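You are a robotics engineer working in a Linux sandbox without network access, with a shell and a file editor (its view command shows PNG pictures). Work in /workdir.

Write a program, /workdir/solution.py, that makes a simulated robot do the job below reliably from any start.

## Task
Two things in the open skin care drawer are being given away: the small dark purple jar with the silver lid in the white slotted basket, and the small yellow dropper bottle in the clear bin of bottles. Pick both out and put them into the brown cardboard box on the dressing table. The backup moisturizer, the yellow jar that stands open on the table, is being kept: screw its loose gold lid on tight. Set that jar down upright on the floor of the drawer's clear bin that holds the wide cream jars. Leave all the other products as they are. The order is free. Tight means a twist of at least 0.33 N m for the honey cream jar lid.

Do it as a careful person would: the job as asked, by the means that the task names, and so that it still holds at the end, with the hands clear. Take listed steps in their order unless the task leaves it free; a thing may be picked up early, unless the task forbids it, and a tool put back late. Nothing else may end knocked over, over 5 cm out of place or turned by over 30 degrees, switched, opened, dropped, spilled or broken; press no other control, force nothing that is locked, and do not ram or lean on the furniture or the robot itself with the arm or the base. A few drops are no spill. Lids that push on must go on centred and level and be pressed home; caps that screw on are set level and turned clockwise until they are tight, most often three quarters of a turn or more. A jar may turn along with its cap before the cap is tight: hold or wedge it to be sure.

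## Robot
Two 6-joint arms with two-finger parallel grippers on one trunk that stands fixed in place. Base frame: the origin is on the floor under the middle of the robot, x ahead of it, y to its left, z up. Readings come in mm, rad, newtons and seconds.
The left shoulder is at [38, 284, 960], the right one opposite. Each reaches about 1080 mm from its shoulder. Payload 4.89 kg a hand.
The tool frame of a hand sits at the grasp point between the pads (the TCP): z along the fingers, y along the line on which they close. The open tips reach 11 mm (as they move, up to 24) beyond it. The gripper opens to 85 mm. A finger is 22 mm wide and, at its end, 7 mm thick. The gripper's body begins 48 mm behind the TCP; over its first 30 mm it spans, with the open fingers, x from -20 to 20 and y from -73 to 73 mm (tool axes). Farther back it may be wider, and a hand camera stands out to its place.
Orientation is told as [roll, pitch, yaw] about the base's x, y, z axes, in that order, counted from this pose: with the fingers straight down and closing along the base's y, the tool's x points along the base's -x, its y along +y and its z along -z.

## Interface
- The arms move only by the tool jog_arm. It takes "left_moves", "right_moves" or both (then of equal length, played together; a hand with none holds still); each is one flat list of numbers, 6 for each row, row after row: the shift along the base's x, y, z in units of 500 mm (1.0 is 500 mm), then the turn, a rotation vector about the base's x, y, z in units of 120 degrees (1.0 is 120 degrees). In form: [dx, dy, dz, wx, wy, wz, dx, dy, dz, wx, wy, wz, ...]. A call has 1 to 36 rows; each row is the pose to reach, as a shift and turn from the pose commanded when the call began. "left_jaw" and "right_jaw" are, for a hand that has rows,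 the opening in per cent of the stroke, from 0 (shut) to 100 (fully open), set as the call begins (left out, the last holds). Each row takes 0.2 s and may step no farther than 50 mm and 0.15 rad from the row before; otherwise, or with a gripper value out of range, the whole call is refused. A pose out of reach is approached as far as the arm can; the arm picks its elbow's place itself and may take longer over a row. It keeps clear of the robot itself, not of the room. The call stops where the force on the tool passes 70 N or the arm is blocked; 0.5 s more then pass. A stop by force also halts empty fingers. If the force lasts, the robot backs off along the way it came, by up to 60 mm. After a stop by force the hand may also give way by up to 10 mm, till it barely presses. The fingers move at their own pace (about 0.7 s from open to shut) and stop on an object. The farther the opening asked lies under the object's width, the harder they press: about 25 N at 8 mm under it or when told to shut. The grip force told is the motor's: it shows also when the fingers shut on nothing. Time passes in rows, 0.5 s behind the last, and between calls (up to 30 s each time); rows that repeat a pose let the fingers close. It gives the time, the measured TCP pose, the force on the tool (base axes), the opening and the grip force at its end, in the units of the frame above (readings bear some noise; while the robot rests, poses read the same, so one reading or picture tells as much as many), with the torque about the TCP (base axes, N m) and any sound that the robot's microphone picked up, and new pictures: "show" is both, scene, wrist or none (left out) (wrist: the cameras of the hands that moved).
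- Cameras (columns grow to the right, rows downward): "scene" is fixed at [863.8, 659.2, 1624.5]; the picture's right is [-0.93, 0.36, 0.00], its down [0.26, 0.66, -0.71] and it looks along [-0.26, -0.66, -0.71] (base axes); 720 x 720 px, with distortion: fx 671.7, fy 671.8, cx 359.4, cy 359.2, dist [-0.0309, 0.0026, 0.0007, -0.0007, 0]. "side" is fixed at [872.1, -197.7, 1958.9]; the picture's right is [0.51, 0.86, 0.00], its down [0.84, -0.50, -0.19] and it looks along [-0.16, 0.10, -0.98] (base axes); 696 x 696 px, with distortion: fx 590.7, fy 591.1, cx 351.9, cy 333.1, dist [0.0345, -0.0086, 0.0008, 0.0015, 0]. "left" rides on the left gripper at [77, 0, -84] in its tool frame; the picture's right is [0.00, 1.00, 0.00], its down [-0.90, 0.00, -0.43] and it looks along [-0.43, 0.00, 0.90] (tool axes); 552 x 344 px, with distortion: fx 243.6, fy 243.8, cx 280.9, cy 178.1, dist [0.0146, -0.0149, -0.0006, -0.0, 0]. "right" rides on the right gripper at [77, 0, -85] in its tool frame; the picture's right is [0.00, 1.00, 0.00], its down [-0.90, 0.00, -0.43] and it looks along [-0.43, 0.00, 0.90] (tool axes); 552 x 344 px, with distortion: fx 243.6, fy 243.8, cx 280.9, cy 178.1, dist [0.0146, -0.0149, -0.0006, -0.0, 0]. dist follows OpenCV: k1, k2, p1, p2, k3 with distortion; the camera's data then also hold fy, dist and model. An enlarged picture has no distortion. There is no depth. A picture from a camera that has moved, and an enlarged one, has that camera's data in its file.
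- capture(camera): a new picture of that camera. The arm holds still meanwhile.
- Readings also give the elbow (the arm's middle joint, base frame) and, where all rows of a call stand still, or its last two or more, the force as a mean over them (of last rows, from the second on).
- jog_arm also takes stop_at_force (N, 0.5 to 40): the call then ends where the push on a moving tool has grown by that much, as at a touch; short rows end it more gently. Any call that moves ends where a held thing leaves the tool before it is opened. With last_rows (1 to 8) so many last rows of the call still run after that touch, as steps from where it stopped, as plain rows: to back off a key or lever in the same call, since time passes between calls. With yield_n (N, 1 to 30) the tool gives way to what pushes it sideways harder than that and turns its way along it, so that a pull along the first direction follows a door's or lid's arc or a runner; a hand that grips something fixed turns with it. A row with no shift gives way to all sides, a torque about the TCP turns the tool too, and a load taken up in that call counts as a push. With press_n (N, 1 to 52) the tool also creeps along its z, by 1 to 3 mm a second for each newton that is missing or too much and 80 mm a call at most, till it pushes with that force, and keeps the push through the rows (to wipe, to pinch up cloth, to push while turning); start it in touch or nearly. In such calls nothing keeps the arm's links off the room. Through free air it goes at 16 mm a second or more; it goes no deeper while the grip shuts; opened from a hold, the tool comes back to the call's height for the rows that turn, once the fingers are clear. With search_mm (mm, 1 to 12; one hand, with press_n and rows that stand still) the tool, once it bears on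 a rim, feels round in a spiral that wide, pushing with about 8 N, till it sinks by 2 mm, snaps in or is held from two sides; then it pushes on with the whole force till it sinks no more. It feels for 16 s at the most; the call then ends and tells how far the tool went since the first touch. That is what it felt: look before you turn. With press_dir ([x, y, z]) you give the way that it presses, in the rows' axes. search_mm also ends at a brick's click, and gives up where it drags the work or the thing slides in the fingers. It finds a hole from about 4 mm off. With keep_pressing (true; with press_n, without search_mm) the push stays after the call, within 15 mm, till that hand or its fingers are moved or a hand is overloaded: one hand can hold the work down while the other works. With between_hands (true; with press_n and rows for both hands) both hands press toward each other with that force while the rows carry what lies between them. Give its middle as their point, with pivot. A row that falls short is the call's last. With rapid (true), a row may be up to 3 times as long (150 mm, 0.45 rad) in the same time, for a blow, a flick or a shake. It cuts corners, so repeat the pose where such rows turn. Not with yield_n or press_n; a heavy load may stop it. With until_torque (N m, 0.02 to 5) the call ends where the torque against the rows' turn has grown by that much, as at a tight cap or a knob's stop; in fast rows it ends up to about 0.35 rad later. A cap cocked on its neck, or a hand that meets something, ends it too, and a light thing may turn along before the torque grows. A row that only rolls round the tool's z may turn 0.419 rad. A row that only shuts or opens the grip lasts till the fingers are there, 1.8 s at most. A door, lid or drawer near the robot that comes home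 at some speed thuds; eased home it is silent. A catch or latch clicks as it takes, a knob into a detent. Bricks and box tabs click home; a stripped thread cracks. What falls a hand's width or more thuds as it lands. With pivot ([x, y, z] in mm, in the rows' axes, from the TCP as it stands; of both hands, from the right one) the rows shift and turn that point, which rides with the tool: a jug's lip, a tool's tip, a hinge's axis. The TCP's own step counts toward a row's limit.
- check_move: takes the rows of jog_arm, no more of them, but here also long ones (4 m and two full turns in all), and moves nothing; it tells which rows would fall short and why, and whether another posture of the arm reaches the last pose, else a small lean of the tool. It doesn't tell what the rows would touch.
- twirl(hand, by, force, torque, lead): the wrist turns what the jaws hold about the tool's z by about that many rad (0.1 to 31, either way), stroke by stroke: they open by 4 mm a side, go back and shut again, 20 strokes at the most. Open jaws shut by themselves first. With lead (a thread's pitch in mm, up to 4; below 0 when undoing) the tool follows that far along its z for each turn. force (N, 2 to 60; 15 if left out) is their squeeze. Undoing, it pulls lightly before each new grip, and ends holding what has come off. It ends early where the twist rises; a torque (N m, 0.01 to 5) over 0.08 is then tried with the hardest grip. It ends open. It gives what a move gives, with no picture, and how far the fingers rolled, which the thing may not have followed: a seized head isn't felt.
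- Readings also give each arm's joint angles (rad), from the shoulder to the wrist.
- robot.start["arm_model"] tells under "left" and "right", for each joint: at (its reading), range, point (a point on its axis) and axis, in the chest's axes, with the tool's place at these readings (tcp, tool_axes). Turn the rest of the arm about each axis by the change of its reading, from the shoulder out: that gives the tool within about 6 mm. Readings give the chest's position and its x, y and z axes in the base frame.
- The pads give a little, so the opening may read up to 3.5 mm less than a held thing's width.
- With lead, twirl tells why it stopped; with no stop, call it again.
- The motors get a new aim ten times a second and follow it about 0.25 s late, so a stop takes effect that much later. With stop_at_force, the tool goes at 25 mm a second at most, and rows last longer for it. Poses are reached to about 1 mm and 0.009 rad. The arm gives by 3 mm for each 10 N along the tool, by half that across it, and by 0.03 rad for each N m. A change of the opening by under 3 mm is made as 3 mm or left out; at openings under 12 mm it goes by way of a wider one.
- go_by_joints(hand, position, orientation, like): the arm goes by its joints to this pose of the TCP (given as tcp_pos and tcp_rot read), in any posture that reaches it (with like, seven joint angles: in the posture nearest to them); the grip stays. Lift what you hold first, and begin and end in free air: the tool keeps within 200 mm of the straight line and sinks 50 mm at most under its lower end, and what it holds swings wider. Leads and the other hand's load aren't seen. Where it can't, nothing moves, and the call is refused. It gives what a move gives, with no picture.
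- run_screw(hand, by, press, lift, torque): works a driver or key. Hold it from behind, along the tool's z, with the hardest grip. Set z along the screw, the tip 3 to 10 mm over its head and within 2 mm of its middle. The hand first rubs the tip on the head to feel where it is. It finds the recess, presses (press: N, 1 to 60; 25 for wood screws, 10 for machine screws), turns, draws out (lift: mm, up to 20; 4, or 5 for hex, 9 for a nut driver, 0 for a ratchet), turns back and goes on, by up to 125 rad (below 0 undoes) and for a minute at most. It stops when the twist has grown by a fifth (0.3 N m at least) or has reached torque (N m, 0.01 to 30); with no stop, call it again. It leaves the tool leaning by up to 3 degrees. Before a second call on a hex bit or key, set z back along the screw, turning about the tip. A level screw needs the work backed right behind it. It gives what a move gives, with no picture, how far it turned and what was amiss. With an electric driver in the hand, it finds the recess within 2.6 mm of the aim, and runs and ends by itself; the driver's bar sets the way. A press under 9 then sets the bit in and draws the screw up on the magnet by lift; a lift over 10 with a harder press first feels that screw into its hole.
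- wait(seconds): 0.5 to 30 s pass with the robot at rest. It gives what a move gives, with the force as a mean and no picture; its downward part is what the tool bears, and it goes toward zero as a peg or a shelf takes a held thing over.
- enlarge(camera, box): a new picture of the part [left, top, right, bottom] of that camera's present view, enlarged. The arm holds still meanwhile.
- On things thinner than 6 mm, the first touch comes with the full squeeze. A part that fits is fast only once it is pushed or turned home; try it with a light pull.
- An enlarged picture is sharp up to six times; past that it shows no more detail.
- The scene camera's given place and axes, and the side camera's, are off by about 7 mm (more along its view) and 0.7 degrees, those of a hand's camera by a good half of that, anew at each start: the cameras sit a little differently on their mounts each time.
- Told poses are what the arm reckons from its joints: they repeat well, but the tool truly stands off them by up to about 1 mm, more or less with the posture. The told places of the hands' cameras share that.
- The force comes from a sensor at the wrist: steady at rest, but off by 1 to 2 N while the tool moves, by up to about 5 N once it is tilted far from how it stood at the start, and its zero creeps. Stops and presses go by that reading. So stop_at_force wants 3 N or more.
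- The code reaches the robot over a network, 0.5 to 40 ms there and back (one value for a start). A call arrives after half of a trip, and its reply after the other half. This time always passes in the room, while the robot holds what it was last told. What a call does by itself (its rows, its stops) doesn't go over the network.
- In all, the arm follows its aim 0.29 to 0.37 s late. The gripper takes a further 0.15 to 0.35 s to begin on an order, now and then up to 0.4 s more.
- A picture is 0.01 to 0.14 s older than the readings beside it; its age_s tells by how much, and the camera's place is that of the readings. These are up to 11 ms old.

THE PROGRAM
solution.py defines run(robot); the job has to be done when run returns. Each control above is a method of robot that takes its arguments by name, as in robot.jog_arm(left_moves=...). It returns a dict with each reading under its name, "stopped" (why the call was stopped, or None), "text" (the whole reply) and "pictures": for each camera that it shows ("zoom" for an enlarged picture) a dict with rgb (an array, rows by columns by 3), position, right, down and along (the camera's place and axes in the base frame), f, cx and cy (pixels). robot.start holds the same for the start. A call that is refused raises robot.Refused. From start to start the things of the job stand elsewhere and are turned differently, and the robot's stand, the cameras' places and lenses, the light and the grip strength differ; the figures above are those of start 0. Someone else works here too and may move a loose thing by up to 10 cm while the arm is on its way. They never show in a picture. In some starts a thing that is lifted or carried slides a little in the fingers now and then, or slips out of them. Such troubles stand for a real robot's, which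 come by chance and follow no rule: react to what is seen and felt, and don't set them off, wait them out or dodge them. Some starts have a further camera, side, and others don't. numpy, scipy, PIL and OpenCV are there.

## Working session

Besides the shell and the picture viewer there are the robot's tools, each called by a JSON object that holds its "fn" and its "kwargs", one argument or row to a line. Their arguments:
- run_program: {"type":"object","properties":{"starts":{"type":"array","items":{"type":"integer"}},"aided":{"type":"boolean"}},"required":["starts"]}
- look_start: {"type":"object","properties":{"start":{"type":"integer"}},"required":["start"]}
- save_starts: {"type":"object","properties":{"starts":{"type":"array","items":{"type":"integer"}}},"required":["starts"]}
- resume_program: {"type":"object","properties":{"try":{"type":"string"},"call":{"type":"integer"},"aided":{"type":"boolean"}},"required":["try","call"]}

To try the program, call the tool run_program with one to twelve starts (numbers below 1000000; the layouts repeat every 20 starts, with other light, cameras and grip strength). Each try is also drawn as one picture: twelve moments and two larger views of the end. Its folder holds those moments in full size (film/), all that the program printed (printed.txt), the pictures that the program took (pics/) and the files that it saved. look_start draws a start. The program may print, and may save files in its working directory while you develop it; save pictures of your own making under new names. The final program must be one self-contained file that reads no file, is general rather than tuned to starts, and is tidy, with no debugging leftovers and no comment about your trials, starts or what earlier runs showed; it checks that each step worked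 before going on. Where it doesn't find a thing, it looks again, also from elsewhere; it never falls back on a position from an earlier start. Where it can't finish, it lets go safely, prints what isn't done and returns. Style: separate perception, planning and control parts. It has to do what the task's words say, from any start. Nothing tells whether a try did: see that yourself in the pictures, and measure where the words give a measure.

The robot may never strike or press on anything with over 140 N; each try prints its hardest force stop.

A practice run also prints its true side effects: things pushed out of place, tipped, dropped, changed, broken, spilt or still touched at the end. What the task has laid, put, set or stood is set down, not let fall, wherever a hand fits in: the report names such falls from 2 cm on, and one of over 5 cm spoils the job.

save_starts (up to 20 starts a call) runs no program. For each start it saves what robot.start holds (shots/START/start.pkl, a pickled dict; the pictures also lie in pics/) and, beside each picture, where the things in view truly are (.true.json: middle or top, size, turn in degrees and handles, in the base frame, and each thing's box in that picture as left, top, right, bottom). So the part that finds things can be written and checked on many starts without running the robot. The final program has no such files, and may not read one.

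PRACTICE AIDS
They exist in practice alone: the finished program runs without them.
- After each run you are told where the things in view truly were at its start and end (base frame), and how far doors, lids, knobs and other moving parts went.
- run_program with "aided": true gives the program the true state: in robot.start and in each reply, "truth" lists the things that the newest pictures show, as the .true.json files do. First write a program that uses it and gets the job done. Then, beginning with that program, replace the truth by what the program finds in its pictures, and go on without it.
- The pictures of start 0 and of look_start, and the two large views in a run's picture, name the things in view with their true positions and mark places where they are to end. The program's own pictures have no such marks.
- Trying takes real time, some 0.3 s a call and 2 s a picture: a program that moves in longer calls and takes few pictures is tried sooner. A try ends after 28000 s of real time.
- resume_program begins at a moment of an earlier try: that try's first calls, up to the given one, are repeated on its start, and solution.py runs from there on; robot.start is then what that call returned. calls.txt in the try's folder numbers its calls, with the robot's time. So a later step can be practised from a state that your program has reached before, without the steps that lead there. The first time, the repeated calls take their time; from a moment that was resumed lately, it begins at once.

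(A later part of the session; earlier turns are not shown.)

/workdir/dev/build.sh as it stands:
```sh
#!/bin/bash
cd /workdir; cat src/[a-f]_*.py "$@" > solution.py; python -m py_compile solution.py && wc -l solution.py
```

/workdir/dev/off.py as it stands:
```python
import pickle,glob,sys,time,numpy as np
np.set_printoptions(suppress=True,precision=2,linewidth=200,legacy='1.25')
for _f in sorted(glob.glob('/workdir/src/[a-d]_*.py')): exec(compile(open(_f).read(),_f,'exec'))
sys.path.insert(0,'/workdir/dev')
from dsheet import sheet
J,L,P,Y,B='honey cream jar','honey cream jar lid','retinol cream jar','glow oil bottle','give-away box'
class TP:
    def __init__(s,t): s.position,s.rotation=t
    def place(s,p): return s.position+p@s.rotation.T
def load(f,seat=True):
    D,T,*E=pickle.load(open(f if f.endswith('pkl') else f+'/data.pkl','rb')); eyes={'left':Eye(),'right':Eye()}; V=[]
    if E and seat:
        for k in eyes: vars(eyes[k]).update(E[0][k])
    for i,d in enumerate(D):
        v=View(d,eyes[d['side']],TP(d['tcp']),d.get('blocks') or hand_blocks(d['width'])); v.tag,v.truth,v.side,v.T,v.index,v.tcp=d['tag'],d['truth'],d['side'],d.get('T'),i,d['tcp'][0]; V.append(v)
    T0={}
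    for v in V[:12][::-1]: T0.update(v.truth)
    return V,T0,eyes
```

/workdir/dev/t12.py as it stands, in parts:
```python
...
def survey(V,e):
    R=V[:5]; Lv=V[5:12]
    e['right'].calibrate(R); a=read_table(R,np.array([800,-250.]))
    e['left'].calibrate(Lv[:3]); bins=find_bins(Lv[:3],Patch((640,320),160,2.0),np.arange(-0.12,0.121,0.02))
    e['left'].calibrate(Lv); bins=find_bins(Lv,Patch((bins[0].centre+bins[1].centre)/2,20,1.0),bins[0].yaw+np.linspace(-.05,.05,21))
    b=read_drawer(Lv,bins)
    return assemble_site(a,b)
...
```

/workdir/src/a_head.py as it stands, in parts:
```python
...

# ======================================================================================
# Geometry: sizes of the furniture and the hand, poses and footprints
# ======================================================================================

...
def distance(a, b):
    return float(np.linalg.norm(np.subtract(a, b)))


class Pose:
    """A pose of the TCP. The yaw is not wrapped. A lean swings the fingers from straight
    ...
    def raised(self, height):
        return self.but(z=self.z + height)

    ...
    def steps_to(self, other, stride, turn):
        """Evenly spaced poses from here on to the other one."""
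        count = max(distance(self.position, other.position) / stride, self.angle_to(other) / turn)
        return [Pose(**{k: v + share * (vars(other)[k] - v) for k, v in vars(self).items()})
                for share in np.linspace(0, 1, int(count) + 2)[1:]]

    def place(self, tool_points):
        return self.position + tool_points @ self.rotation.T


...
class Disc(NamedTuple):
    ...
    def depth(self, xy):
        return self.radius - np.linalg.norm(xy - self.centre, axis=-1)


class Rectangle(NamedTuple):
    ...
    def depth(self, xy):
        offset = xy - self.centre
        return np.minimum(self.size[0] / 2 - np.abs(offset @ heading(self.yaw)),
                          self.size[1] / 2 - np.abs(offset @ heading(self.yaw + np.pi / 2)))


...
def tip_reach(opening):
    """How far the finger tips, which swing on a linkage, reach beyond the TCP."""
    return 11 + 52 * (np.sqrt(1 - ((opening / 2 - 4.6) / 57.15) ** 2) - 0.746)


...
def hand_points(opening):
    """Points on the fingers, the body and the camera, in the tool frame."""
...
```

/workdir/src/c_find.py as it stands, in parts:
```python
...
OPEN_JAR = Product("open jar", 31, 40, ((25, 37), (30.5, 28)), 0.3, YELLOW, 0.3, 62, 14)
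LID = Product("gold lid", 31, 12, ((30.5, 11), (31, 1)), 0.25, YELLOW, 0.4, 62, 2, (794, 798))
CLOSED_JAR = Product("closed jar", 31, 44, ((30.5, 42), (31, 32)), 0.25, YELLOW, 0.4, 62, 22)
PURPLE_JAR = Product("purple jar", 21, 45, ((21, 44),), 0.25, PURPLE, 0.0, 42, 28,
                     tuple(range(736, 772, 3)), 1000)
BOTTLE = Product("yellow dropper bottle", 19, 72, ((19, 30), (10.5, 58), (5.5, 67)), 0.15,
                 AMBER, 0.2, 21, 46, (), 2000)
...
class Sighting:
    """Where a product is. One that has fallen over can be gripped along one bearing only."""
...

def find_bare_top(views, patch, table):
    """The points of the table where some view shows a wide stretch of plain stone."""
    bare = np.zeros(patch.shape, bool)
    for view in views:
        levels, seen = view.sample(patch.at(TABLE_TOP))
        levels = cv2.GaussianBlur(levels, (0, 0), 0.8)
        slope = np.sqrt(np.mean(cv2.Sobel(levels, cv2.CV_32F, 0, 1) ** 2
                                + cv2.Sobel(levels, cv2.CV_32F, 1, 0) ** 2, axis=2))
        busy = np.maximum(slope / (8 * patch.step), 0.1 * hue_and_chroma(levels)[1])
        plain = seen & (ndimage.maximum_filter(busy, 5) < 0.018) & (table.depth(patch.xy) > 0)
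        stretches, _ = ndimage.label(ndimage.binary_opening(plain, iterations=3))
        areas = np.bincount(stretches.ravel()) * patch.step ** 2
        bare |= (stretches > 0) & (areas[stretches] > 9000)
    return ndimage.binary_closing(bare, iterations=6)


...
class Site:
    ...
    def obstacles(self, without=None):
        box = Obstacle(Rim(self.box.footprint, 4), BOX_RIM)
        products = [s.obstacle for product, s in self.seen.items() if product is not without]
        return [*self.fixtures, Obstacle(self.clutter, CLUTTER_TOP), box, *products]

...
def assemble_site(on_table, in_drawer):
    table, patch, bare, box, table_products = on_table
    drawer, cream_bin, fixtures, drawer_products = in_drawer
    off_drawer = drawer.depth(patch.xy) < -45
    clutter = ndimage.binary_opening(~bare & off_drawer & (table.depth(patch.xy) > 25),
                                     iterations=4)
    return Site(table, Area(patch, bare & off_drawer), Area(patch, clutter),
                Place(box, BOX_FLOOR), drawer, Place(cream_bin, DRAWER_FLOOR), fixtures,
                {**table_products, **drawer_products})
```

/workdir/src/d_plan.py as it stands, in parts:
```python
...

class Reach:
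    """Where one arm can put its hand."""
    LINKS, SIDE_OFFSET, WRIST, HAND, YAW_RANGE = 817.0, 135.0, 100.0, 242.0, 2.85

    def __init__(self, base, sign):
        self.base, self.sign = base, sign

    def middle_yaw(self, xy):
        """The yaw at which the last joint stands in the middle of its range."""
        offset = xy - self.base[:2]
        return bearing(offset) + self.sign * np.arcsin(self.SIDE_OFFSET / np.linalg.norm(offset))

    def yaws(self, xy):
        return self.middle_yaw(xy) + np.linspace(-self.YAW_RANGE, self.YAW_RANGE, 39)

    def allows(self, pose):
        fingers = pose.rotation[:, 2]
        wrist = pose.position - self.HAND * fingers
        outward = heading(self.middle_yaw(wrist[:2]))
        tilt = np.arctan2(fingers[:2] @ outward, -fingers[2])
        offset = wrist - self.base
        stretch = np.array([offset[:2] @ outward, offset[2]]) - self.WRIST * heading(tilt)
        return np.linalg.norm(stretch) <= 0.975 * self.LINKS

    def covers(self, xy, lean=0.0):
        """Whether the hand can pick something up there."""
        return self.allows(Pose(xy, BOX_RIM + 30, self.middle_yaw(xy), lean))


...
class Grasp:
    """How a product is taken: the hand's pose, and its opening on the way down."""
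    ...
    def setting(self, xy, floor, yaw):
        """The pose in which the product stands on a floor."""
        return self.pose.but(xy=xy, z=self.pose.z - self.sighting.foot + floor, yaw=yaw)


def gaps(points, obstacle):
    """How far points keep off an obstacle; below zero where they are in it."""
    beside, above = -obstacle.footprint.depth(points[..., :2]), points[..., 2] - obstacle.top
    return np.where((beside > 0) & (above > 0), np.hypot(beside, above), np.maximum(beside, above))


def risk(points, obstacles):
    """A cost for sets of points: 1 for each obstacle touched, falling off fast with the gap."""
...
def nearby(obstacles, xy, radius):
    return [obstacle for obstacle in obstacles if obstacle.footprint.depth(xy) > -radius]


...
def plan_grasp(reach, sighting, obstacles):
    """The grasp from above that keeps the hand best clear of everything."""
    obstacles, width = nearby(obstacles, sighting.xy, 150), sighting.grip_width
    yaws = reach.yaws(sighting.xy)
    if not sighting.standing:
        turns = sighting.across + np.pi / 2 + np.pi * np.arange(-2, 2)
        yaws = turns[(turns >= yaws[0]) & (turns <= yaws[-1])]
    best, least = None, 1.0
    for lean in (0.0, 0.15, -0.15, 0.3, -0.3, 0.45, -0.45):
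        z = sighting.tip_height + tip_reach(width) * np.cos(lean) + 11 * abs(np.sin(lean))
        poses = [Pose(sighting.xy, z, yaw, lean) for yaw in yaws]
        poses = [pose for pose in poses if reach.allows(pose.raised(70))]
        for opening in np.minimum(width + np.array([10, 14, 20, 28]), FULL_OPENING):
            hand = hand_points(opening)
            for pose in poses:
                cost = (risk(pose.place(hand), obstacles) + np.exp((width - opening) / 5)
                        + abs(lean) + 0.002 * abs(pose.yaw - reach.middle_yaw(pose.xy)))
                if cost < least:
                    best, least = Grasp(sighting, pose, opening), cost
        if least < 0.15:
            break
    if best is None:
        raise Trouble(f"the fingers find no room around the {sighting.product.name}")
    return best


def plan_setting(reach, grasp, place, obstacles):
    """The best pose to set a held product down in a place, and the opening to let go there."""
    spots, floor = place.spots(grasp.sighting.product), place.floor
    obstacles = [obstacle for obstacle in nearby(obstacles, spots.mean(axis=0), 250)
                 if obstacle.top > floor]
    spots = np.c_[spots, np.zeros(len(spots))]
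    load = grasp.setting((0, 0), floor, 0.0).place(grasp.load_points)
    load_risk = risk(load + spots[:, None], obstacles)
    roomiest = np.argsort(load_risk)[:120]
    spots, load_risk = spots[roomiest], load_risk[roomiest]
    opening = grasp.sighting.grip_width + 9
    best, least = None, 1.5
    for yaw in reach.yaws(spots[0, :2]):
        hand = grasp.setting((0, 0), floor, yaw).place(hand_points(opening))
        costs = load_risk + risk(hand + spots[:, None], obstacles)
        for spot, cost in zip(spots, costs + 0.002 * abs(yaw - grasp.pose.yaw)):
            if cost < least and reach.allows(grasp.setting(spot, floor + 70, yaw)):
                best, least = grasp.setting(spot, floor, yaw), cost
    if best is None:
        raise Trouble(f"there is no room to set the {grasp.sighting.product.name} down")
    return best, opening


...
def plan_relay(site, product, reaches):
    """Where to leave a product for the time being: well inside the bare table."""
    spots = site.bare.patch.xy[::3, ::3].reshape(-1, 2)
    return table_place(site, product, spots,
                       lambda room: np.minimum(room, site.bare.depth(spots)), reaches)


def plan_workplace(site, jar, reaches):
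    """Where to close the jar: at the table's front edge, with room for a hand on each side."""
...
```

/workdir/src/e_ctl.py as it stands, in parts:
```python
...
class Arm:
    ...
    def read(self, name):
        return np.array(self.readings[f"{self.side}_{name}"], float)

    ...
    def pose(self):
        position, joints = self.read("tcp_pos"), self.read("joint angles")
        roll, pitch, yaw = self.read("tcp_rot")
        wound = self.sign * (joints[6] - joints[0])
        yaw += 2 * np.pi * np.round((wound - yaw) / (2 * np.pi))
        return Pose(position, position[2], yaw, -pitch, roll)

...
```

View /workdir/dev/a.png

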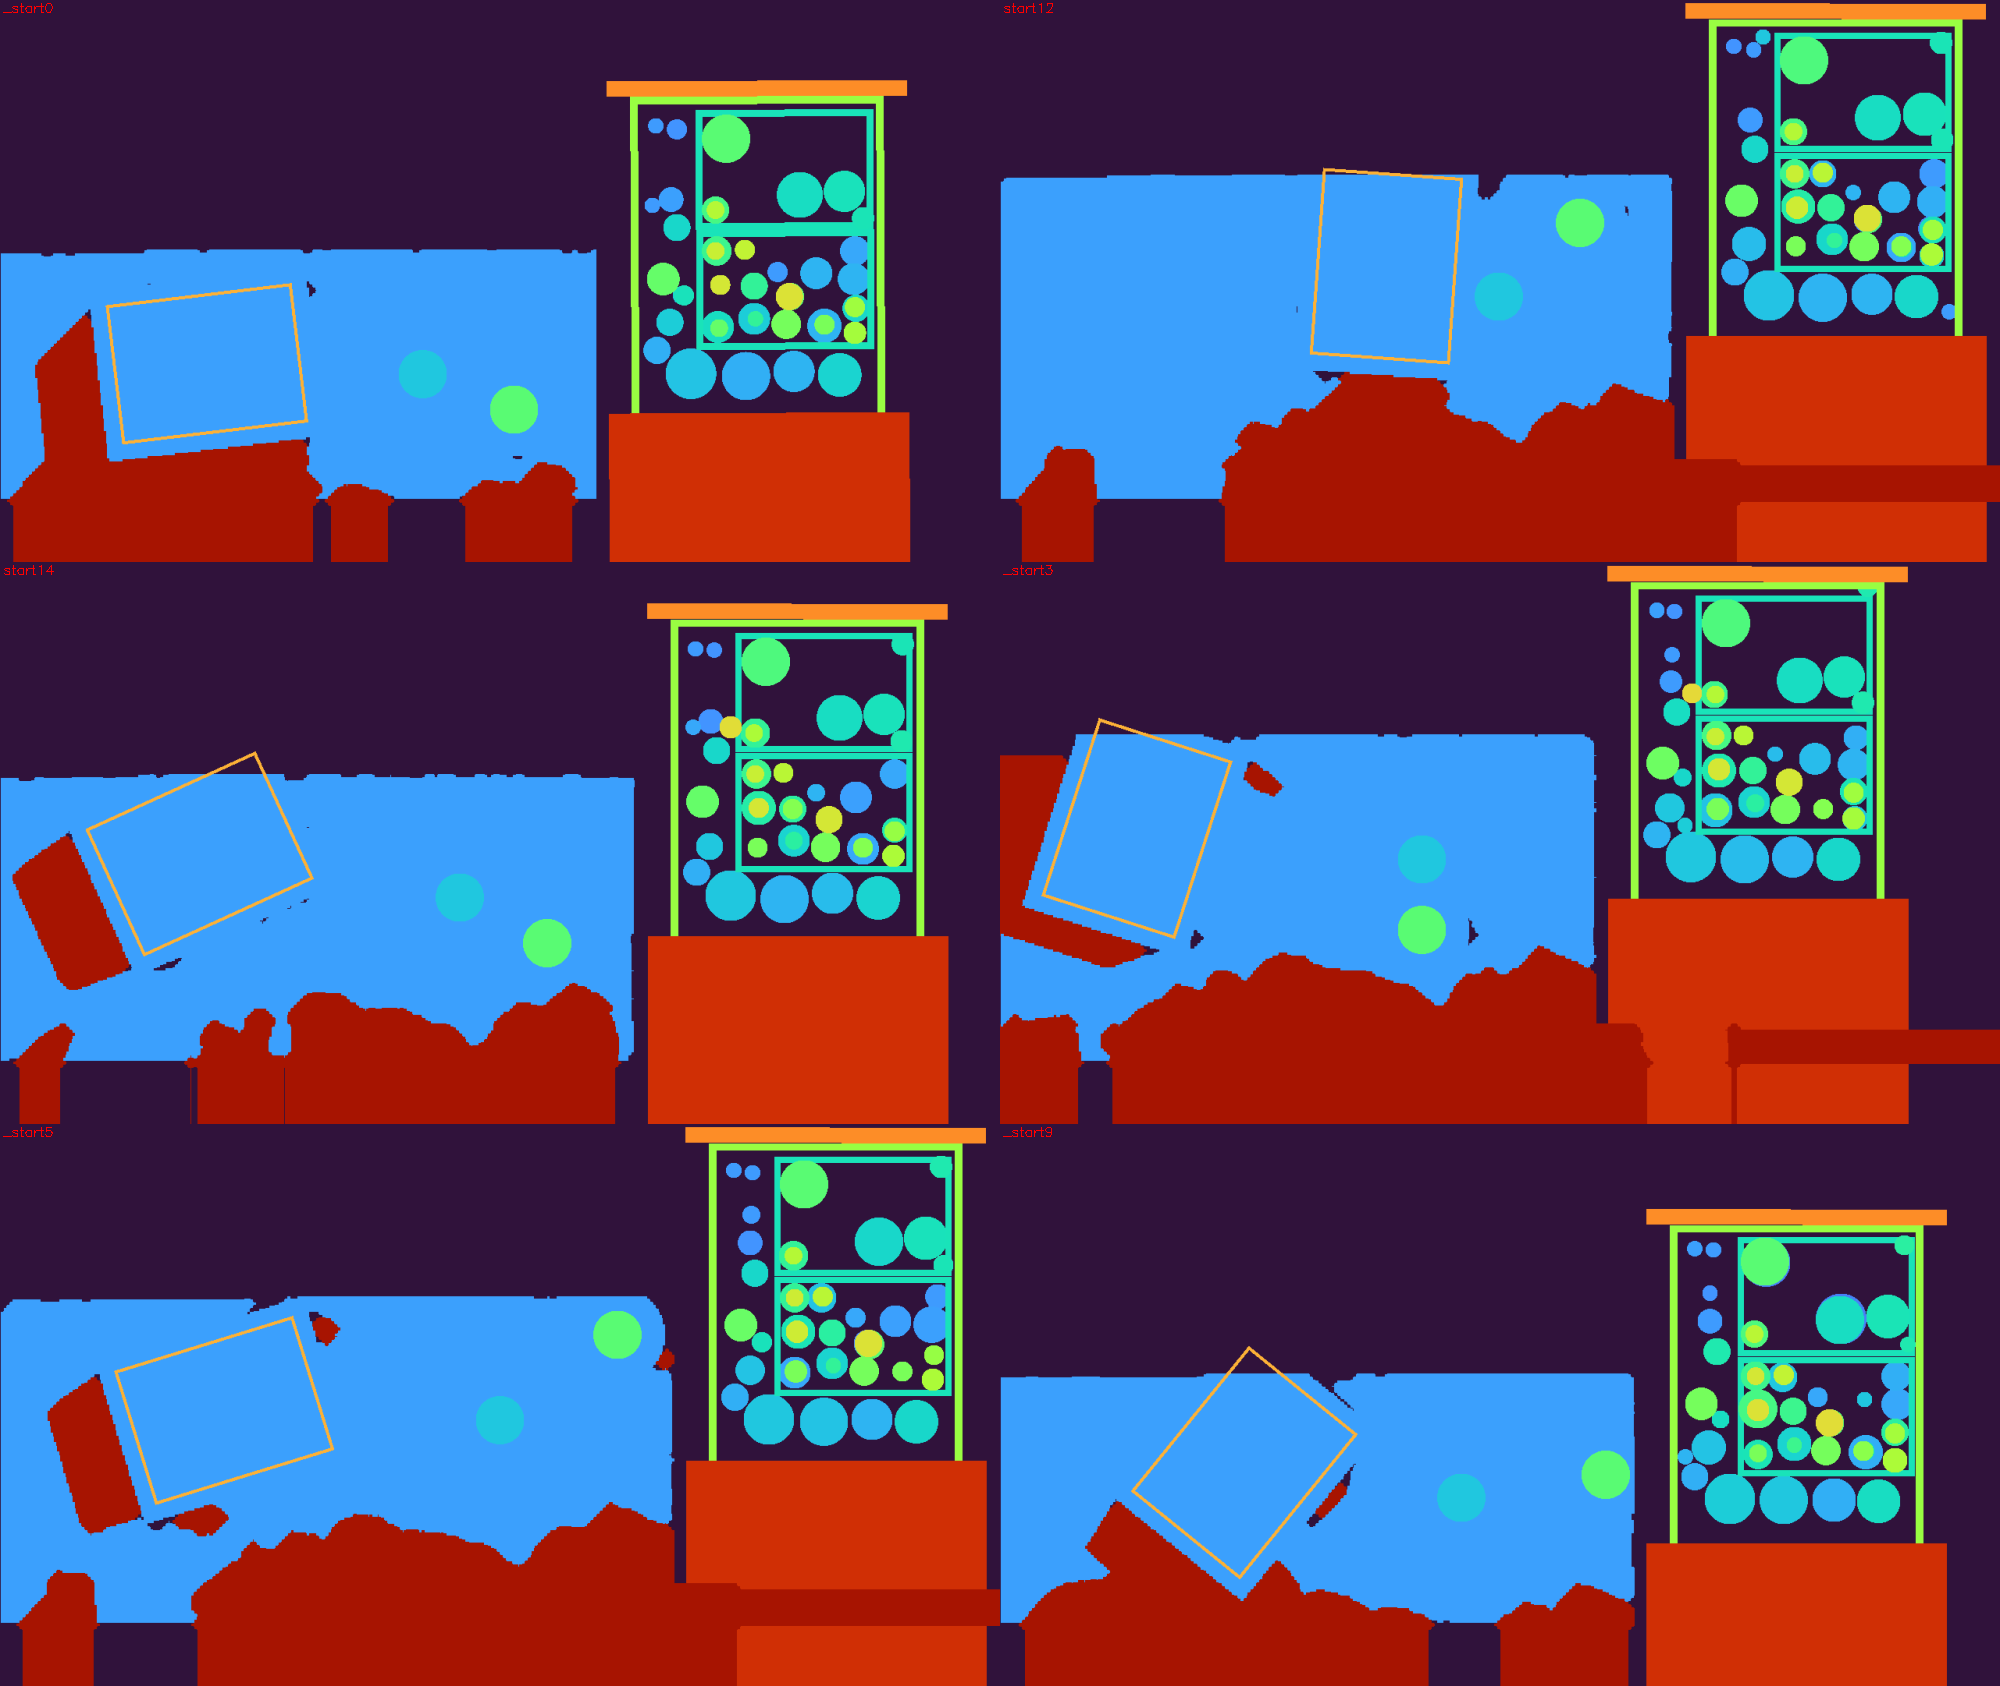

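```bash
cd /workdir && python - <<'E'
def sub(f,a,b):
    s=open(f).read(); assert s.count(a)==1,(f,a,s.count(a)); open(f,'w').write(s.replace(a,b))
C='src/c_find.py'
sub(C,'''def find_bare_top(views, patch, table):''','''def wide_stretches(patch, marked, least_area):
    """The marked points of a patch without their specks, slivers and small islands."""
    stretches, _ = ndimage.label(ndimage.binary_opening(marked, iterations=3))
    areas = np.bincount(stretches.ravel()) * patch.step ** 2
    return (stretches > 0) & (areas[stretches] > least_area)


def find_bare_top(views, patch, table):''')
sub(C,'''        stretches, _ = ndimage.label(ndimage.binary_opening(plain, iterations=3))
        areas = np.bincount(stretches.ravel()) * patch.step ** 2
        bare |= (stretches > 0) & (areas[stretches] > 9000)
''','''        bare |= wide_stretches(patch, plain, 9000)
''')
sub(C,'''    clutter = ndimage.binary_opening(~bare & off_drawer & (table.depth(patch.xy) > 25),
                                     iterations=4)
''','''    clutter = wide_stretches(patch, ~bare & off_drawer & (table.depth(patch.xy) > 25), 2500)
''')
E
cat > dev/t14.py <<'E'
exec(open('/workdir/dev/t12.py').read().split("if __name__")[0])
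st=pickle.load(open(glob.glob('shots/0/start.pkl')[0],'rb'))
RL=Reach(np.add(st['chest position'],st['arm_model']['left']['point'][0]),1); RR=Reach(np.add(st['chest position'],st['arm_model']['right']['point'][0]),-1)
def gp(g,obs):
    h=g.place(hand_points(op)); return '%.1f'%min(gaps(h,o).min() for o in obs)
for f in sorted(glob.glob(sys.argv[1])):
    V,T,e=load(f,False); o=np.array(T['cream bin'].get('top',T['cream bin'].get('centre'))[:2]); site=survey(V,e); print(f,o)
    t=time.time()
    w=plan_workplace(site,OPEN_JAR,(RL,RR)); print('  work',w.footprint.centre-o,'relay',plan_relay(site,BOTTLE,(RL,RR)).footprint.centre-o)
    site.seen[CLOSED_JAR]=Sighting(CLOSED_JAR,w.footprint.centre,760.)
    for p,r,place in((PURPLE_JAR,RR,site.box),(PURPLE_JAR,RL,None),(BOTTLE,RR,site.box),(BOTTLE,RL,None),(OPEN_JAR,RR,w),(LID,RR,None),(CLOSED_JAR,RL,site.cream_bin)):
        s=site.seen[p]
        if p is CLOSED_JAR: del site.seen[OPEN_JAR],site.seen[LID]
        if p is PURPLE_JAR and r is RR: cj=site.seen.pop(CLOSED_JAR)
        if p is LID: site.seen[CLOSED_JAR]=cj
        obs=site.obstacles(p); print('  ',p.name,r.sign,'covers',r.covers(s.xy),end=' ')
        try:
            g=plan_grasp(r,s,obs); op=g.opening; print('yaw %.2f lean %.2f op %d z %.0f gap'%(g.pose.yaw,g.pose.lean,op,g.pose.z),gp(g.pose,obs),end=' ')
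            if place:
                q,op=plan_setting(r,g,place,obs); print('-> ',q.xy-(o if place is not site.box else place.footprint.centre),'yaw %.2f gap'%q.yaw,gp(q,obs),'load %.1f'%min(gaps(q.place(g.load_points),ob).min() for ob in obs if ob.top>place.floor),end='')
        except Trouble as x: print(x,end='')
        print()
    print('  %.1fs'%(time.time()-t))
E
python dev/t14.py 'runs/014_*'
```

```text
runs/014_start0 [618. 285.]
  work [ 156.77 -328.63] relay [ 190. -331.]
   purple jar -1 covers True yaw 1.56 lean 0.00 op 70 z 807 gap 11.9 ->  [0. 0.] yaw 0.87 gap 32.4 load 65.0
   purple jar 1 covers True yaw 1.43 lean 0.00 op 70 z 807 gap 13.5 
   yellow dropper bottle -1 covers False the fingers find no room around the yellow dropper bottle
   yellow dropper bottle 1 covers True the fingers find no room around the yellow dropper bottle
   open jar -1 covers False yaw 0.55 lean 0.30 op 85 z 795 gap 52.0 ->  [ 156.77 -328.63] yaw 0.62 gap 75.0 load 100.6
   gold lid -1 covers True yaw 0.73 lean 0.00 op 85 z 780 gap 65.9 
   closed jar 1 covers True yaw -0.42 lean 0.00 op 85 z 800 gap 62.1 ->  [-31.    35.62] yaw 2.94 gap 9.8 load 4.3
  4.9s
runs/014_start12 [518. 385.]
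  work [ 160.01 -341.32] relay [ 284. -335.]
   purple jar -1 covers True yaw 1.57 lean 0.00 op 70 z 808 gap 15.6 ->  [-21.   0.] yaw 1.59 gap 32.1 load 63.6
   purple jar 1 covers True yaw 1.56 lean 0.00 op 70 z 808 gap 15.6 
   yellow dropper bottle -1 covers False the fingers find no room around the yellow dropper bottle
   yellow dropper bottle 1 covers True the fingers find no room around the yellow dropper bottle
   open jar -1 covers True yaw 0.44 lean 0.00 op 85 z 792 gap 55.0 ->  [ 160.01 -341.32] yaw 0.47 gap 75.9 load 99.5
   gold lid -1 covers True yaw -1.53 lean 0.00 op 85 z 780 gap 16.9 
   closed jar 1 covers True yaw -0.36 lean 0.00 op 85 z 800 gap 72.4 ->  [-30.  39.] yaw 3.04 gap 7.7 load 5.1
  5.0s
runs/014_start14 [568. 335.]
  work [ 158.14 -333.75] relay [ 198. -339.]
   purple jar -1 covers True yaw 1.64 lean 0.00 op 70 z 807 gap 14.8 ->  [-9. 21.] yaw 1.13 gap 32.4 load 64.5
   purple jar 1 covers True yaw 1.64 lean 0.00 op 70 z 807 gap 14.8 
   yellow dropper bottle -1 covers False the fingers find no room around the yellow dropper bottle
   yellow dropper bottle 1 covers True the fingers find no room around the yellow dropper bottle
   open jar -1 covers False yaw 0.60 lean 0.15 op 85 z 794 gap 25.1 ->  [ 158.14 -333.75] yaw 0.69 gap 79.1 load 106.4
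   gold lid -1 covers True yaw 0.64 lean 0.00 op 85 z 780 gap 63.7 
   closed jar 1 covers True yaw -0.39 lean 0.00 op 85 z 800 gap 66.7 ->  [-31.  39.] yaw 3.05 gap 8.8 load 4.8
  4.5s
runs/014_start3 [518. 285.]
  work [ 158.99 -330.18] relay [ 212. -343.]
   purple jar -1 covers True yaw 1.63 lean 0.00 op 70 z 809 gap 14.7 ->  [0. 0.] yaw 2.17 gap 28.4 load 65.1
   purple jar 1 covers True yaw 1.55 lean 0.00 op 70 z 809 gap 14.6 
   yellow dropper bottle -1 covers False the fingers find no room around the yellow dropper bottle
   yellow dropper bottle 1 covers True the fingers find no room around the yellow dropper bottle
   open jar -1 covers True yaw -0.02 lean 0.00 op 85 z 792 gap 19.7 ->  [ 158.99 -330.18] yaw -0.09 gap 64.0 load 101.8
   gold lid -1 covers True yaw 0.14 lean 0.00 op 85 z 780 gap 50.0 
   closed jar 1 covers True yaw -0.47 lean 0.00 op 85 z 800 gap 63.8 ->  [-29.  38.] yaw 2.96 gap 8.1 load 4.8
  4.6s
runs/014_start5 [518. 385.]
  work [ 158.   -341.08] relay [ 194. -569.]
   purple jar -1 covers True yaw 1.57 lean 0.00 op 70 z 808 gap 12.4 ->  [-6. 21.] yaw 1.02 gap 32.6 load 64.6
   purple jar 1 covers True yaw 1.56 lean 0.00 op 70 z 808 gap 12.7 
   yellow dropper bottle -1 covers False the fingers find no room around the yellow dropper bottle
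   yellow dropper bottle 1 covers True the fingers find no room around the yellow dropper bottle
   open jar -1 covers True yaw 1.10 lean 0.00 op 85 z 792 gap 70.6 ->  [ 158.   -341.08] yaw 1.07 gap 81.4 load 99.5
   gold lid -1 covers True yaw 0.27 lean 0.00 op 85 z 780 gap 58.2 
   closed jar 1 covers True yaw -0.36 lean 0.00 op 85 z 800 gap 72.2 ->  [-33.  36.] yaw 3.07 gap 9.8 load 4.1
  4.6s
runs/014_start9 [618. 335.]
  work [ 156.09 -337.  ] relay [ 184. -381.]
   purple jar -1 covers False yaw 1.31 lean 0.15 op 62 z 811 gap 10.1 ->  [-24.  27.] yaw 1.80 gap 25.2 load 59.2
   purple jar 1 covers True yaw 1.50 lean 0.00 op 70 z 810 gap 12.0 
   yellow dropper bottle -1 covers False the fingers find no room around the yellow dropper bottle
   yellow dropper bottle 1 covers True the fingers find no room around the yellow dropper bottle
   open jar -1 covers False yaw 1.15 lean 0.15 op 85 z 794 gap 47.7 ->  [ 156.09 -337.  ] yaw 1.12 gap 83.4 load 103.2
   gold lid -1 covers True yaw 0.18 lean 0.00 op 85 z 780 gap 64.2 
   closed jar 1 covers True yaw -0.37 lean 0.00 op 85 z 800 gap 68.6 there is no room to set the closed jar down
  5.2s
```

```bash
cd /workdir && cat > dev/t15.py <<'E'
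exec(open('/workdir/dev/t14.py').read().split("for f in")[0])
for f in sorted(glob.glob(sys.argv[1])):
    V,T,e=load(f,False); o=np.array(T['cream bin'].get('top',T['cream bin'].get('centre'))[:2]); site=survey(V,e); print(f,o)
    s=site.seen[BOTTLE]; obs=nearby(site.obstacles(BOTTLE),s.xy,60)
    for ob in obs:
        if isinstance(ob[0],Disc) and ob[0].depth(s.xy)>-25: print('    ',ob[0].centre-s.xy,ob[0].radius,ob.top,'gap %.1f'%gaps(Pose(s.xy,s.tip_height+tip_reach(21),0.12).place(hand_points(31)),ob).min())
    best=[]
    for yaw in np.arange(-1.6,1.6,0.05):
        h=Pose(s.xy,s.tip_height+tip_reach(21),yaw).place(hand_points(31)); best.append((min(gaps(h,ob).min() for ob in obs),yaw,float(risk(h,obs))))
    print('  best',np.array(sorted(best)[-3:]).tolist())
    if '9' in f[-1]:
        for ob in site.fixtures:
            if isinstance(ob[0],Disc) and site.cream_bin.footprint.depth(ob[0].centre)>-10: print('   c ',ob[0].centre-o,ob[0].radius,ob.top)
for k,t in T.items():
    if 'centre' in t and distance(t['centre'][:2],T[Y]['centre'][:2])<65: print(k,np.array(t['centre'][:2])-T[Y]['centre'][:2],t.get('size'),t.get('foot_top_z'))
E
python dev/t15.py 'runs/014_start[039]'
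```

```text
runs/014_start0 [618. 285.]
     [-35.5   4. ] 17.5 832.0 gap 1.8
     [ -7. -41.] 20.5 774.0 gap 5.7
     [-35.5   5.5] 17.5 800.0 gap 6.8
     [-35.5   5.5] 17.5 778.0 gap 7.0
  best [[0.651340486457892, -0.1499999999999988, 1.5006349306875906], [0.7899902942986543, -0.09999999999999876, 1.42125896943247], [0.7995834274685727, -0.2499999999999989, 1.7712309529948014]]
runs/014_start3 [518. 285.]
     [-35.   5.] 17.5 830.0 gap 1.5
     [ -9.5 -40. ] 20.5 776.0 gap 3.7
  best [[-1.6762102883688268, -0.19999999999999885, 2.5481829385583716], [-1.558130693067051, -0.2499999999999989, 2.6153204312726395], [-1.5014152031029298, -0.1499999999999988, 2.348319667066632]]
runs/014_start9 [618. 335.]
     [-35.5   4.5] 17.5 834.0 gap 1.5
     [ -8.5 -40.5] 22.0 776.0 gap 3.7
     [-35.5   6. ] 17.5 800.0 gap 6.6
     [-35.5   6. ] 17.5 780.0 gap 6.6
  best [[1.6439030668411334, -0.19999999999999885, 1.5540864590387178], [1.6937472939227654, -0.2499999999999989, 1.7261950492352178], [1.782054675767327, -0.09999999999999876, 1.4056080957229296]]
   c  [-42.  -75.5] 31.0 800.0
   c  [28.5 82. ] 28.0 784.0
   c  [33.  20.5] 31.0 780.0
   c  [ 51. -89.] 11.5 822.0
   c  [ 51. -89.] 17.5 798.0
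   c  [31.5 22. ] 32.5 750.0
   c  [ 64.5 107.5] 10.0 786.0
   c  [-63. 103.] 13.0 790.0
   c  [-40.5 -74. ] 31.0 750.0
glow oil bottle [0. 0.] [38.0, 38.0, 47.0] [733.0, 780.0]
day lotion bottle cap [-36.   4.] [32.0, 32.0, 35.0] [796.0, 830.0]
calming serum bottle dropper [ -9. -42.] [22.0, 22.0, 63.0] [743.0, 805.0]
cleansing oil bottle cap [ 0. 47.] [24.0, 24.0, 31.0] [777.0, 807.0]
glow oil bottle dropper [0. 0.] [21.0, 21.0, 63.0] [743.0, 805.0]
```

```bash
cd /workdir && cat > dev/t15.py <<'E'
exec(open('/workdir/dev/t14.py').read().split("for f in")[0])
import os
for f in sorted(glob.glob(sys.argv[1])):
    V,T,e=load(f,False); o=np.array(T['cream bin'].get('top',T['cream bin'].get('centre'))[:2]); site=survey(V,e); print(f,o)
    s=site.seen[BOTTLE]; obs=nearby(site.obstacles(BOTTLE),s.xy,100)
    for lean in (0,-0.15):
      hp=hand_points(31); z=s.tip_height+tip_reach(21)*np.cos(lean)+11*abs(np.sin(lean))
      h=Pose(s.xy,z,0.05,lean).place(hp)
      for g,i,ob in sorted([(gaps(h,ob).min(),gaps(h,ob).argmin(),ob) for ob in obs],key=lambda a:a[0])[:4]:
        print('   ',lean,'%.1f'%g,hp[i],(ob[0].centre-s.xy,ob[0].radius) if isinstance(ob[0],Disc) else type(ob[0]),ob.top)
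    if '9' in f[-1]:
        s=Sighting(CLOSED_JAR,o+[157,-330],760.); g=Grasp(s,Pose(s.xy,800,0),85); obs=[ob for ob in site.obstacles() if ob.top>733]
        for yaw in (2.6,2.8,3.0,3.2,-0.1,-0.3):
            q=g.setting(o+[-30,39],733,yaw); h=q.place(hand_points(71)); print(yaw,RL.allows(q.raised(70)),RL.yaws(q.xy)[[0,-1]],'%.2f %.2f'%(risk(h,obs),risk(q.place(g.load_points),obs)))
E
python dev/t15.py 'runs/014_start[039]'
```

```text
runs/014_start0 [618. 285.]
    0 -0.2 [ 11.   -29.5   16.25] (array([ -7. , -39.5]), 10.0) 792.0
    0 3.3 [ 17.    15.5  -29.75] (array([-35.5,   4. ]), 17.5) 832.0
    0 5.7 [  0.   -22.5   23.25] (array([ -7., -41.]), 20.5) 774.0
    0 6.6 [-5.5  29.5  16.25] (array([ 0.5, 49. ]), 13.0) 806.0
    -0.15 -0.3 [  5.5  -29.5   16.25] (array([ -7. , -39.5]), 10.0) 792.0
    -0.15 4.9 [11.   15.5  23.25] (array([-35.5,   5.5]), 17.5) 800.0
    -0.15 5.6 [11.   15.5  23.25] (array([-35.5,   4. ]), 17.5) 832.0
    -0.15 6.4 [-5.5  29.5  16.25] (array([ 0.5, 49. ]), 13.0) 806.0
runs/014_start3 [518. 285.]
    0 -2.9 [ 11.   -29.5   16.25] (array([ -8. , -38.5]), 11.5) 790.0
    0 2.9 [ 16.25  15.5  -26.75] (array([-35.,   5.]), 17.5) 830.0
    0 3.7 [ 11.   -19.    23.25] (array([ -9.5, -40. ]), 20.5) 776.0
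    0 6.1 [ 0.   29.5  16.25] (array([-0.5, 48.5]), 13.0) 808.0
    -0.15 -0.9 [  5.5  -29.5   16.25] (array([ -8. , -38.5]), 11.5) 790.0
    -0.15 4.6 [ -5.5  -22.5   23.25] (array([ -9.5, -40. ]), 20.5) 776.0
    -0.15 4.7 [11.   15.5  23.25] (array([-35.,   5.]), 17.5) 830.0
    -0.15 6.0 [-5.5  29.5  16.25] (array([-0.5, 48.5]), 13.0) 808.0
runs/014_start9 [618. 335.]
    0 0.8 [ 11.   -29.5   16.25] (array([ -7. , -40.5]), 10.0) 794.0
    0 2.9 [ 17.    15.5  -29.75] (array([-35.5,   4.5]), 17.5) 834.0
    0 3.7 [  5.5  -19.    23.25] (array([ -8.5, -40.5]), 22.0) 776.0
    0 5.6 [-5.5  29.5  16.25] (array([ 0.5, 48. ]), 13.0) 810.0
    -0.15 0.7 [  5.5  -29.5   16.25] (array([ -7. , -40.5]), 10.0) 794.0
    -0.15 4.5 [ -5.5  -22.5   23.25] (array([ -8.5, -40.5]), 22.0) 776.0
    -0.15 4.7 [11.   15.5  23.25] (array([-35.5,   6. ]), 17.5) 800.0
    -0.15 5.3 [11.   15.5  23.25] (array([-35.5,   4.5]), 17.5) 834.0
2.6 True [-2.68  3.02] 6.18 1.50
2.8 True [-2.68  3.02] 0.74 1.50
3.0 True [-2.68  3.02] 0.30 1.51
3.2 True [-2.68  3.02] 0.25 1.51
-0.1 True [-2.68  3.02] 3.95 1.54
-0.3 True [-2.68  3.02] 26.90 1.54
```

```bash
cd /workdir && cat > dev/sub.py <<'E'
def sub(f,a,b):
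    f={'A':'a_head','B':'b_see','C':'c_find','D':'d_plan','E':'e_ctl','F':'f_job'}.get(f,f); f=f if '.' in f else f'/workdir/src/{f}.py'
    s=open(f).read(); assert s.count(a)==1,(f,a,s.count(a)); open(f,'w').write(s.replace(a,b))
E
python - <<'E'
exec(open('dev/sub.py').read())
sub('D','best, least = None, 1.0','best, least = None, GREATEST_RISK')
sub('D','best, least = None, 1.5','best, least = None, GREATEST_RISK')
sub('D','+ abs(lean) + 0.002','+ 3 * abs(lean) + 0.002')
sub('D','if least < 0.15:','if least < 0.45:')
sub('D','class Reach:','GREATEST_RISK = 6.0\n\n\nclass Reach:')
sub('D','# ======================================================================================\n\nGREATEST','# ======================================================================================\n\nGREATEST')
sub('A','for share in np.linspace(0, 1, int(count) + 2)[1:]]','for share in np.linspace(0, 1, int(count) + 2)[1:]]')
E
python dev/t14.py 'runs/014_start[039]' | grep -v "open jar\|lid"; dev/build.sh dev/tail.py
```

```text
runs/014_start0 [618. 285.]
  work [ 156.77 -328.63] relay [ 190. -331.]
   purple jar -1 covers True yaw 1.56 lean 0.00 op 70 z 807 gap 11.9 ->  [0. 0.] yaw 0.87 gap 32.4 load 65.0
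   purple jar 1 covers True yaw 1.43 lean 0.00 op 70 z 807 gap 13.5 
   yellow dropper bottle -1 covers False the fingers find no room around the yellow dropper bottle
   yellow dropper bottle 1 covers True yaw -0.15 lean 0.00 op 31 z 803 gap 0.7 
   closed jar 1 covers True yaw -0.42 lean 0.00 op 85 z 800 gap 62.1 ->  [-31.    35.62] yaw 2.94 gap 9.8 load 4.3
  5.1s
runs/014_start3 [518. 285.]
  work [ 158.99 -330.18] relay [ 212. -343.]
   purple jar -1 covers True yaw 1.63 lean 0.00 op 70 z 809 gap 14.7 ->  [0. 0.] yaw 2.17 gap 28.4 load 65.1
   purple jar 1 covers True yaw 1.55 lean 0.00 op 70 z 809 gap 14.6 
   yellow dropper bottle -1 covers False the fingers find no room around the yellow dropper bottle
   yellow dropper bottle 1 covers True yaw -0.15 lean 0.00 op 31 z 803 gap -1.5 
   closed jar 1 covers True yaw -0.47 lean 0.00 op 85 z 800 gap 63.8 ->  [-29.  38.] yaw 2.96 gap 8.1 load 4.8
  4.7s
runs/014_start9 [618. 335.]
  work [ 156.09 -337.  ] relay [ 184. -381.]
   purple jar -1 covers False yaw 1.31 lean 0.15 op 62 z 811 gap 10.1 ->  [-24.  27.] yaw 1.80 gap 25.2 load 59.2
   purple jar 1 covers True yaw 1.50 lean 0.00 op 70 z 810 gap 12.0 
   yellow dropper bottle -1 covers False the fingers find no room around the yellow dropper bottle
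   yellow dropper bottle 1 covers True yaw -0.08 lean 0.00 op 31 z 803 gap 1.6 
   closed jar 1 covers True yaw -0.37 lean 0.00 op 85 z 800 gap 68.6 ->  [-30.  42.] yaw 3.05 gap 4.7 load 1.2
  5.2s
1452 solution.py
```

{"fn": "run_program", "kwargs": {
  "starts": [0,3],
  "aided": true
}}

```text
start 0: the program ran to its end; ended at 246 s after 106 calls; force stops 0; side effects: none; picture: runs/015_start0/film.png
truly, at the start (base frame, mm): retinol cream jar middle [757.0, 129.0, 779.0], turned 0.0 degrees; give-away box middle [865.0, -458.0, 805.0], turned 97.0 degrees; glow oil bottle middle [817.0, 288.0, 757.0], turned -90.0 degrees; honey cream jar middle [925.0, -64.0, 780.0], turned -29.0 degrees; cream bin top [618.0, 285.0, 734.0], turned -90.0 degrees; neck cream jar lid middle [577.0, 210.0, 790.0], turned -90.0 degrees; rose lotion bottle cap middle [669.0, 196.0, 807.0], turned -90.0 degrees; neck cream jar middle [577.0, 210.0, 764.0], turned -90.0 degrees; vitamin serum bottle cap middle [721.0, 233.0, 802.0], turned -90.0 degrees; renewing serum bottle dropper middle [722.0, 198.0, 786.0], turned -90.0 degrees; cream spatula middle [650.0, 306.0, 780.0], turned -62.0 degrees; lip care stick middle [587.0, 141.0, 750.0], turned -96.0 degrees; plumping cream jar lid middle [650.0, 306.0, 771.0], turned -90.0 degrees; lip shine stick middle [596.0, 157.0, 750.0], turned 92.0 degrees; lip shine stick cap middle [569.0, 156.0, 745.0], turned 92.0 degrees; rose lotion bottle middle [669.0, 196.0, 768.0], turned -90.0 degrees
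truly, at the end (base frame, mm): retinol cream jar middle [867.0, -456.0, 785.0], turned -40.0 degrees; give-away box middle [865.0, -458.0, 805.0], turned 96.0 degrees; glow oil bottle middle [850.0, -389.0, 787.0], turned -9.0 degrees; honey cream jar middle [925.0, -64.0, 780.0], turned -29.0 degrees; cream bin top [618.0, 285.0, 734.0], turned -90.0 degrees; barrier cream jar lid middle [646.0, 365.0, 776.0], turned -90.0 degrees; cream spatula middle [650.0, 306.0, 780.0], turned -62.0 degrees; plumping cream jar lid middle [650.0, 306.0, 771.0], turned -90.0 degrees; neck cream jar lid middle [577.0, 210.0, 790.0], turned -90.0 degrees; barrier cream jar middle [646.0, 365.0, 757.0], turned -90.0 degrees; plumping cream jar middle [650.0, 306.0, 755.0], turned -90.0 degrees; cream bin middle [618.0, 285.0, 757.0], turned -90.0 degrees; neck cream jar middle [577.0, 210.0, 764.0], turned -90.0 degrees; rose lotion bottle cap middle [669.0, 196.0, 807.0], turned -90.0 degrees; vitamin serum bottle cap middle [721.0, 233.0, 802.0], turned -90.0 degrees; day lotion bottle cap middle [781.0, 292.0, 813.0], turned -90.0 degrees
@ 32 pic 13 Trouble: the right arm falls 56 mm short.
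@ 37 pic 14 Trouble: the right arm falls 55 mm short.
@ 42 pic 15 Trouble: the right arm falls 57 mm short.
@ 47 pic 16 Trouble: the right arm falls 55 mm short.
@ 52 pic 17 Trouble: the right arm falls 55 mm short.
@ 57 pic 18 Trouble: the right arm falls 56 mm short.
Not done: closing the yellow jar and storing it in the cream bin.

start 3: the program ran to its end; ended at 465 s after 181 calls; force stops 0; side effects: none; picture: runs/015_start3/film.png
truly, at the start (base frame, mm): retinol cream jar middle [657.0, 129.0, 779.0], turned 0.0 degrees; give-away box middle [739.0, -546.0, 805.0], turned -18.0 degrees; glow oil bottle middle [717.0, 288.0, 757.0], turned -90.0 degrees; honey cream jar middle [871.0, -181.0, 780.0], turned -176.0 degrees; cream bin top [518.0, 285.0, 734.0], turned -90.0 degrees; rose lotion bottle cap middle [569.0, 196.0, 807.0], turned -90.0 degrees; renewing serum bottle dropper middle [622.0, 197.0, 786.0], turned -90.0 degrees; vitamin serum bottle cap middle [621.0, 233.0, 802.0], turned -90.0 degrees; neck cream jar lid middle [477.0, 210.0, 790.0], turned -90.0 degrees; essence bottle cap middle [665.0, 201.0, 809.0], turned -90.0 degrees; retinol cream jar lid middle [657.0, 129.0, 794.0], turned 0.0 degrees; lip scrub jar lid middle [592.0, 147.0, 775.0], turned 111.0 degrees; peptide serum bottle dropper middle [668.0, 245.0, 783.0], turned -90.0 degrees; rose lotion bottle middle [569.0, 196.0, 768.0], turned -90.0 degrees; day lotion bottle cap middle [681.0, 292.0, 813.0], turned -90.0 degrees; lip scrub jar middle [596.0, 145.0, 763.0], turned 111.0 degrees
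truly, at the end (base frame, mm): retinol cream jar middle [723.0, -538.0, 785.0], turned 31.0 degrees; give-away box middle [739.0, -546.0, 805.0], turned -18.0 degrees; glow oil bottle middle [798.0, -562.0, 787.0], turned -122.0 degrees; honey cream jar middle [489.0, 321.0, 753.0], turned -10.0 degrees; cream bin top [518.0, 285.0, 734.0], turned -90.0 degrees; barrier cream jar lid middle [546.0, 365.0, 776.0], turned -90.0 degrees; honey cream jar lid middle [489.0, 321.0, 771.0], turned -140.0 degrees; cream spatula middle [550.0, 306.0, 780.0], turned -62.0 degrees; plumping cream jar lid middle [550.0, 306.0, 771.0], turned -90.0 degrees; barrier cream jar middle [546.0, 365.0, 757.0], turned -90.0 degrees; face mist bottle cap middle [695.0, 376.0, 801.0], turned -50.0 degrees; day lotion bottle cap middle [681.0, 292.0, 813.0], turned -90.0 degrees; plumping cream jar middle [550.0, 306.0, 755.0], turned -90.0 degrees; neck cream jar lid middle [477.0, 210.0, 790.0], turned -90.0 degrees; vitamin serum bottle cap middle [621.0, 233.0, 802.0], turned -90.0 degrees; rose lotion bottle cap middle [569.0, 196.0, 807.0], turned -90.0 degrees
truly, parts that move: skin care drawer slides from 0 (shut) to 445 (open) mm: 445 at the start, 445 to 445 on the way, 445 at the end
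@ 33 pic 15 Trouble: the open jar is no longer where it was.
@ 46 pic 20 Trouble: the open jar slipped out of the fingers.
@ 60 pic 25 Trouble: the open jar slipped out of the fingers.
@ 61 pic 25 Trouble: the right arm was stopped: stopped in row 4 (right hand): the held thing left the tool; the commanded pose is now the measured one.
The job is done.
```

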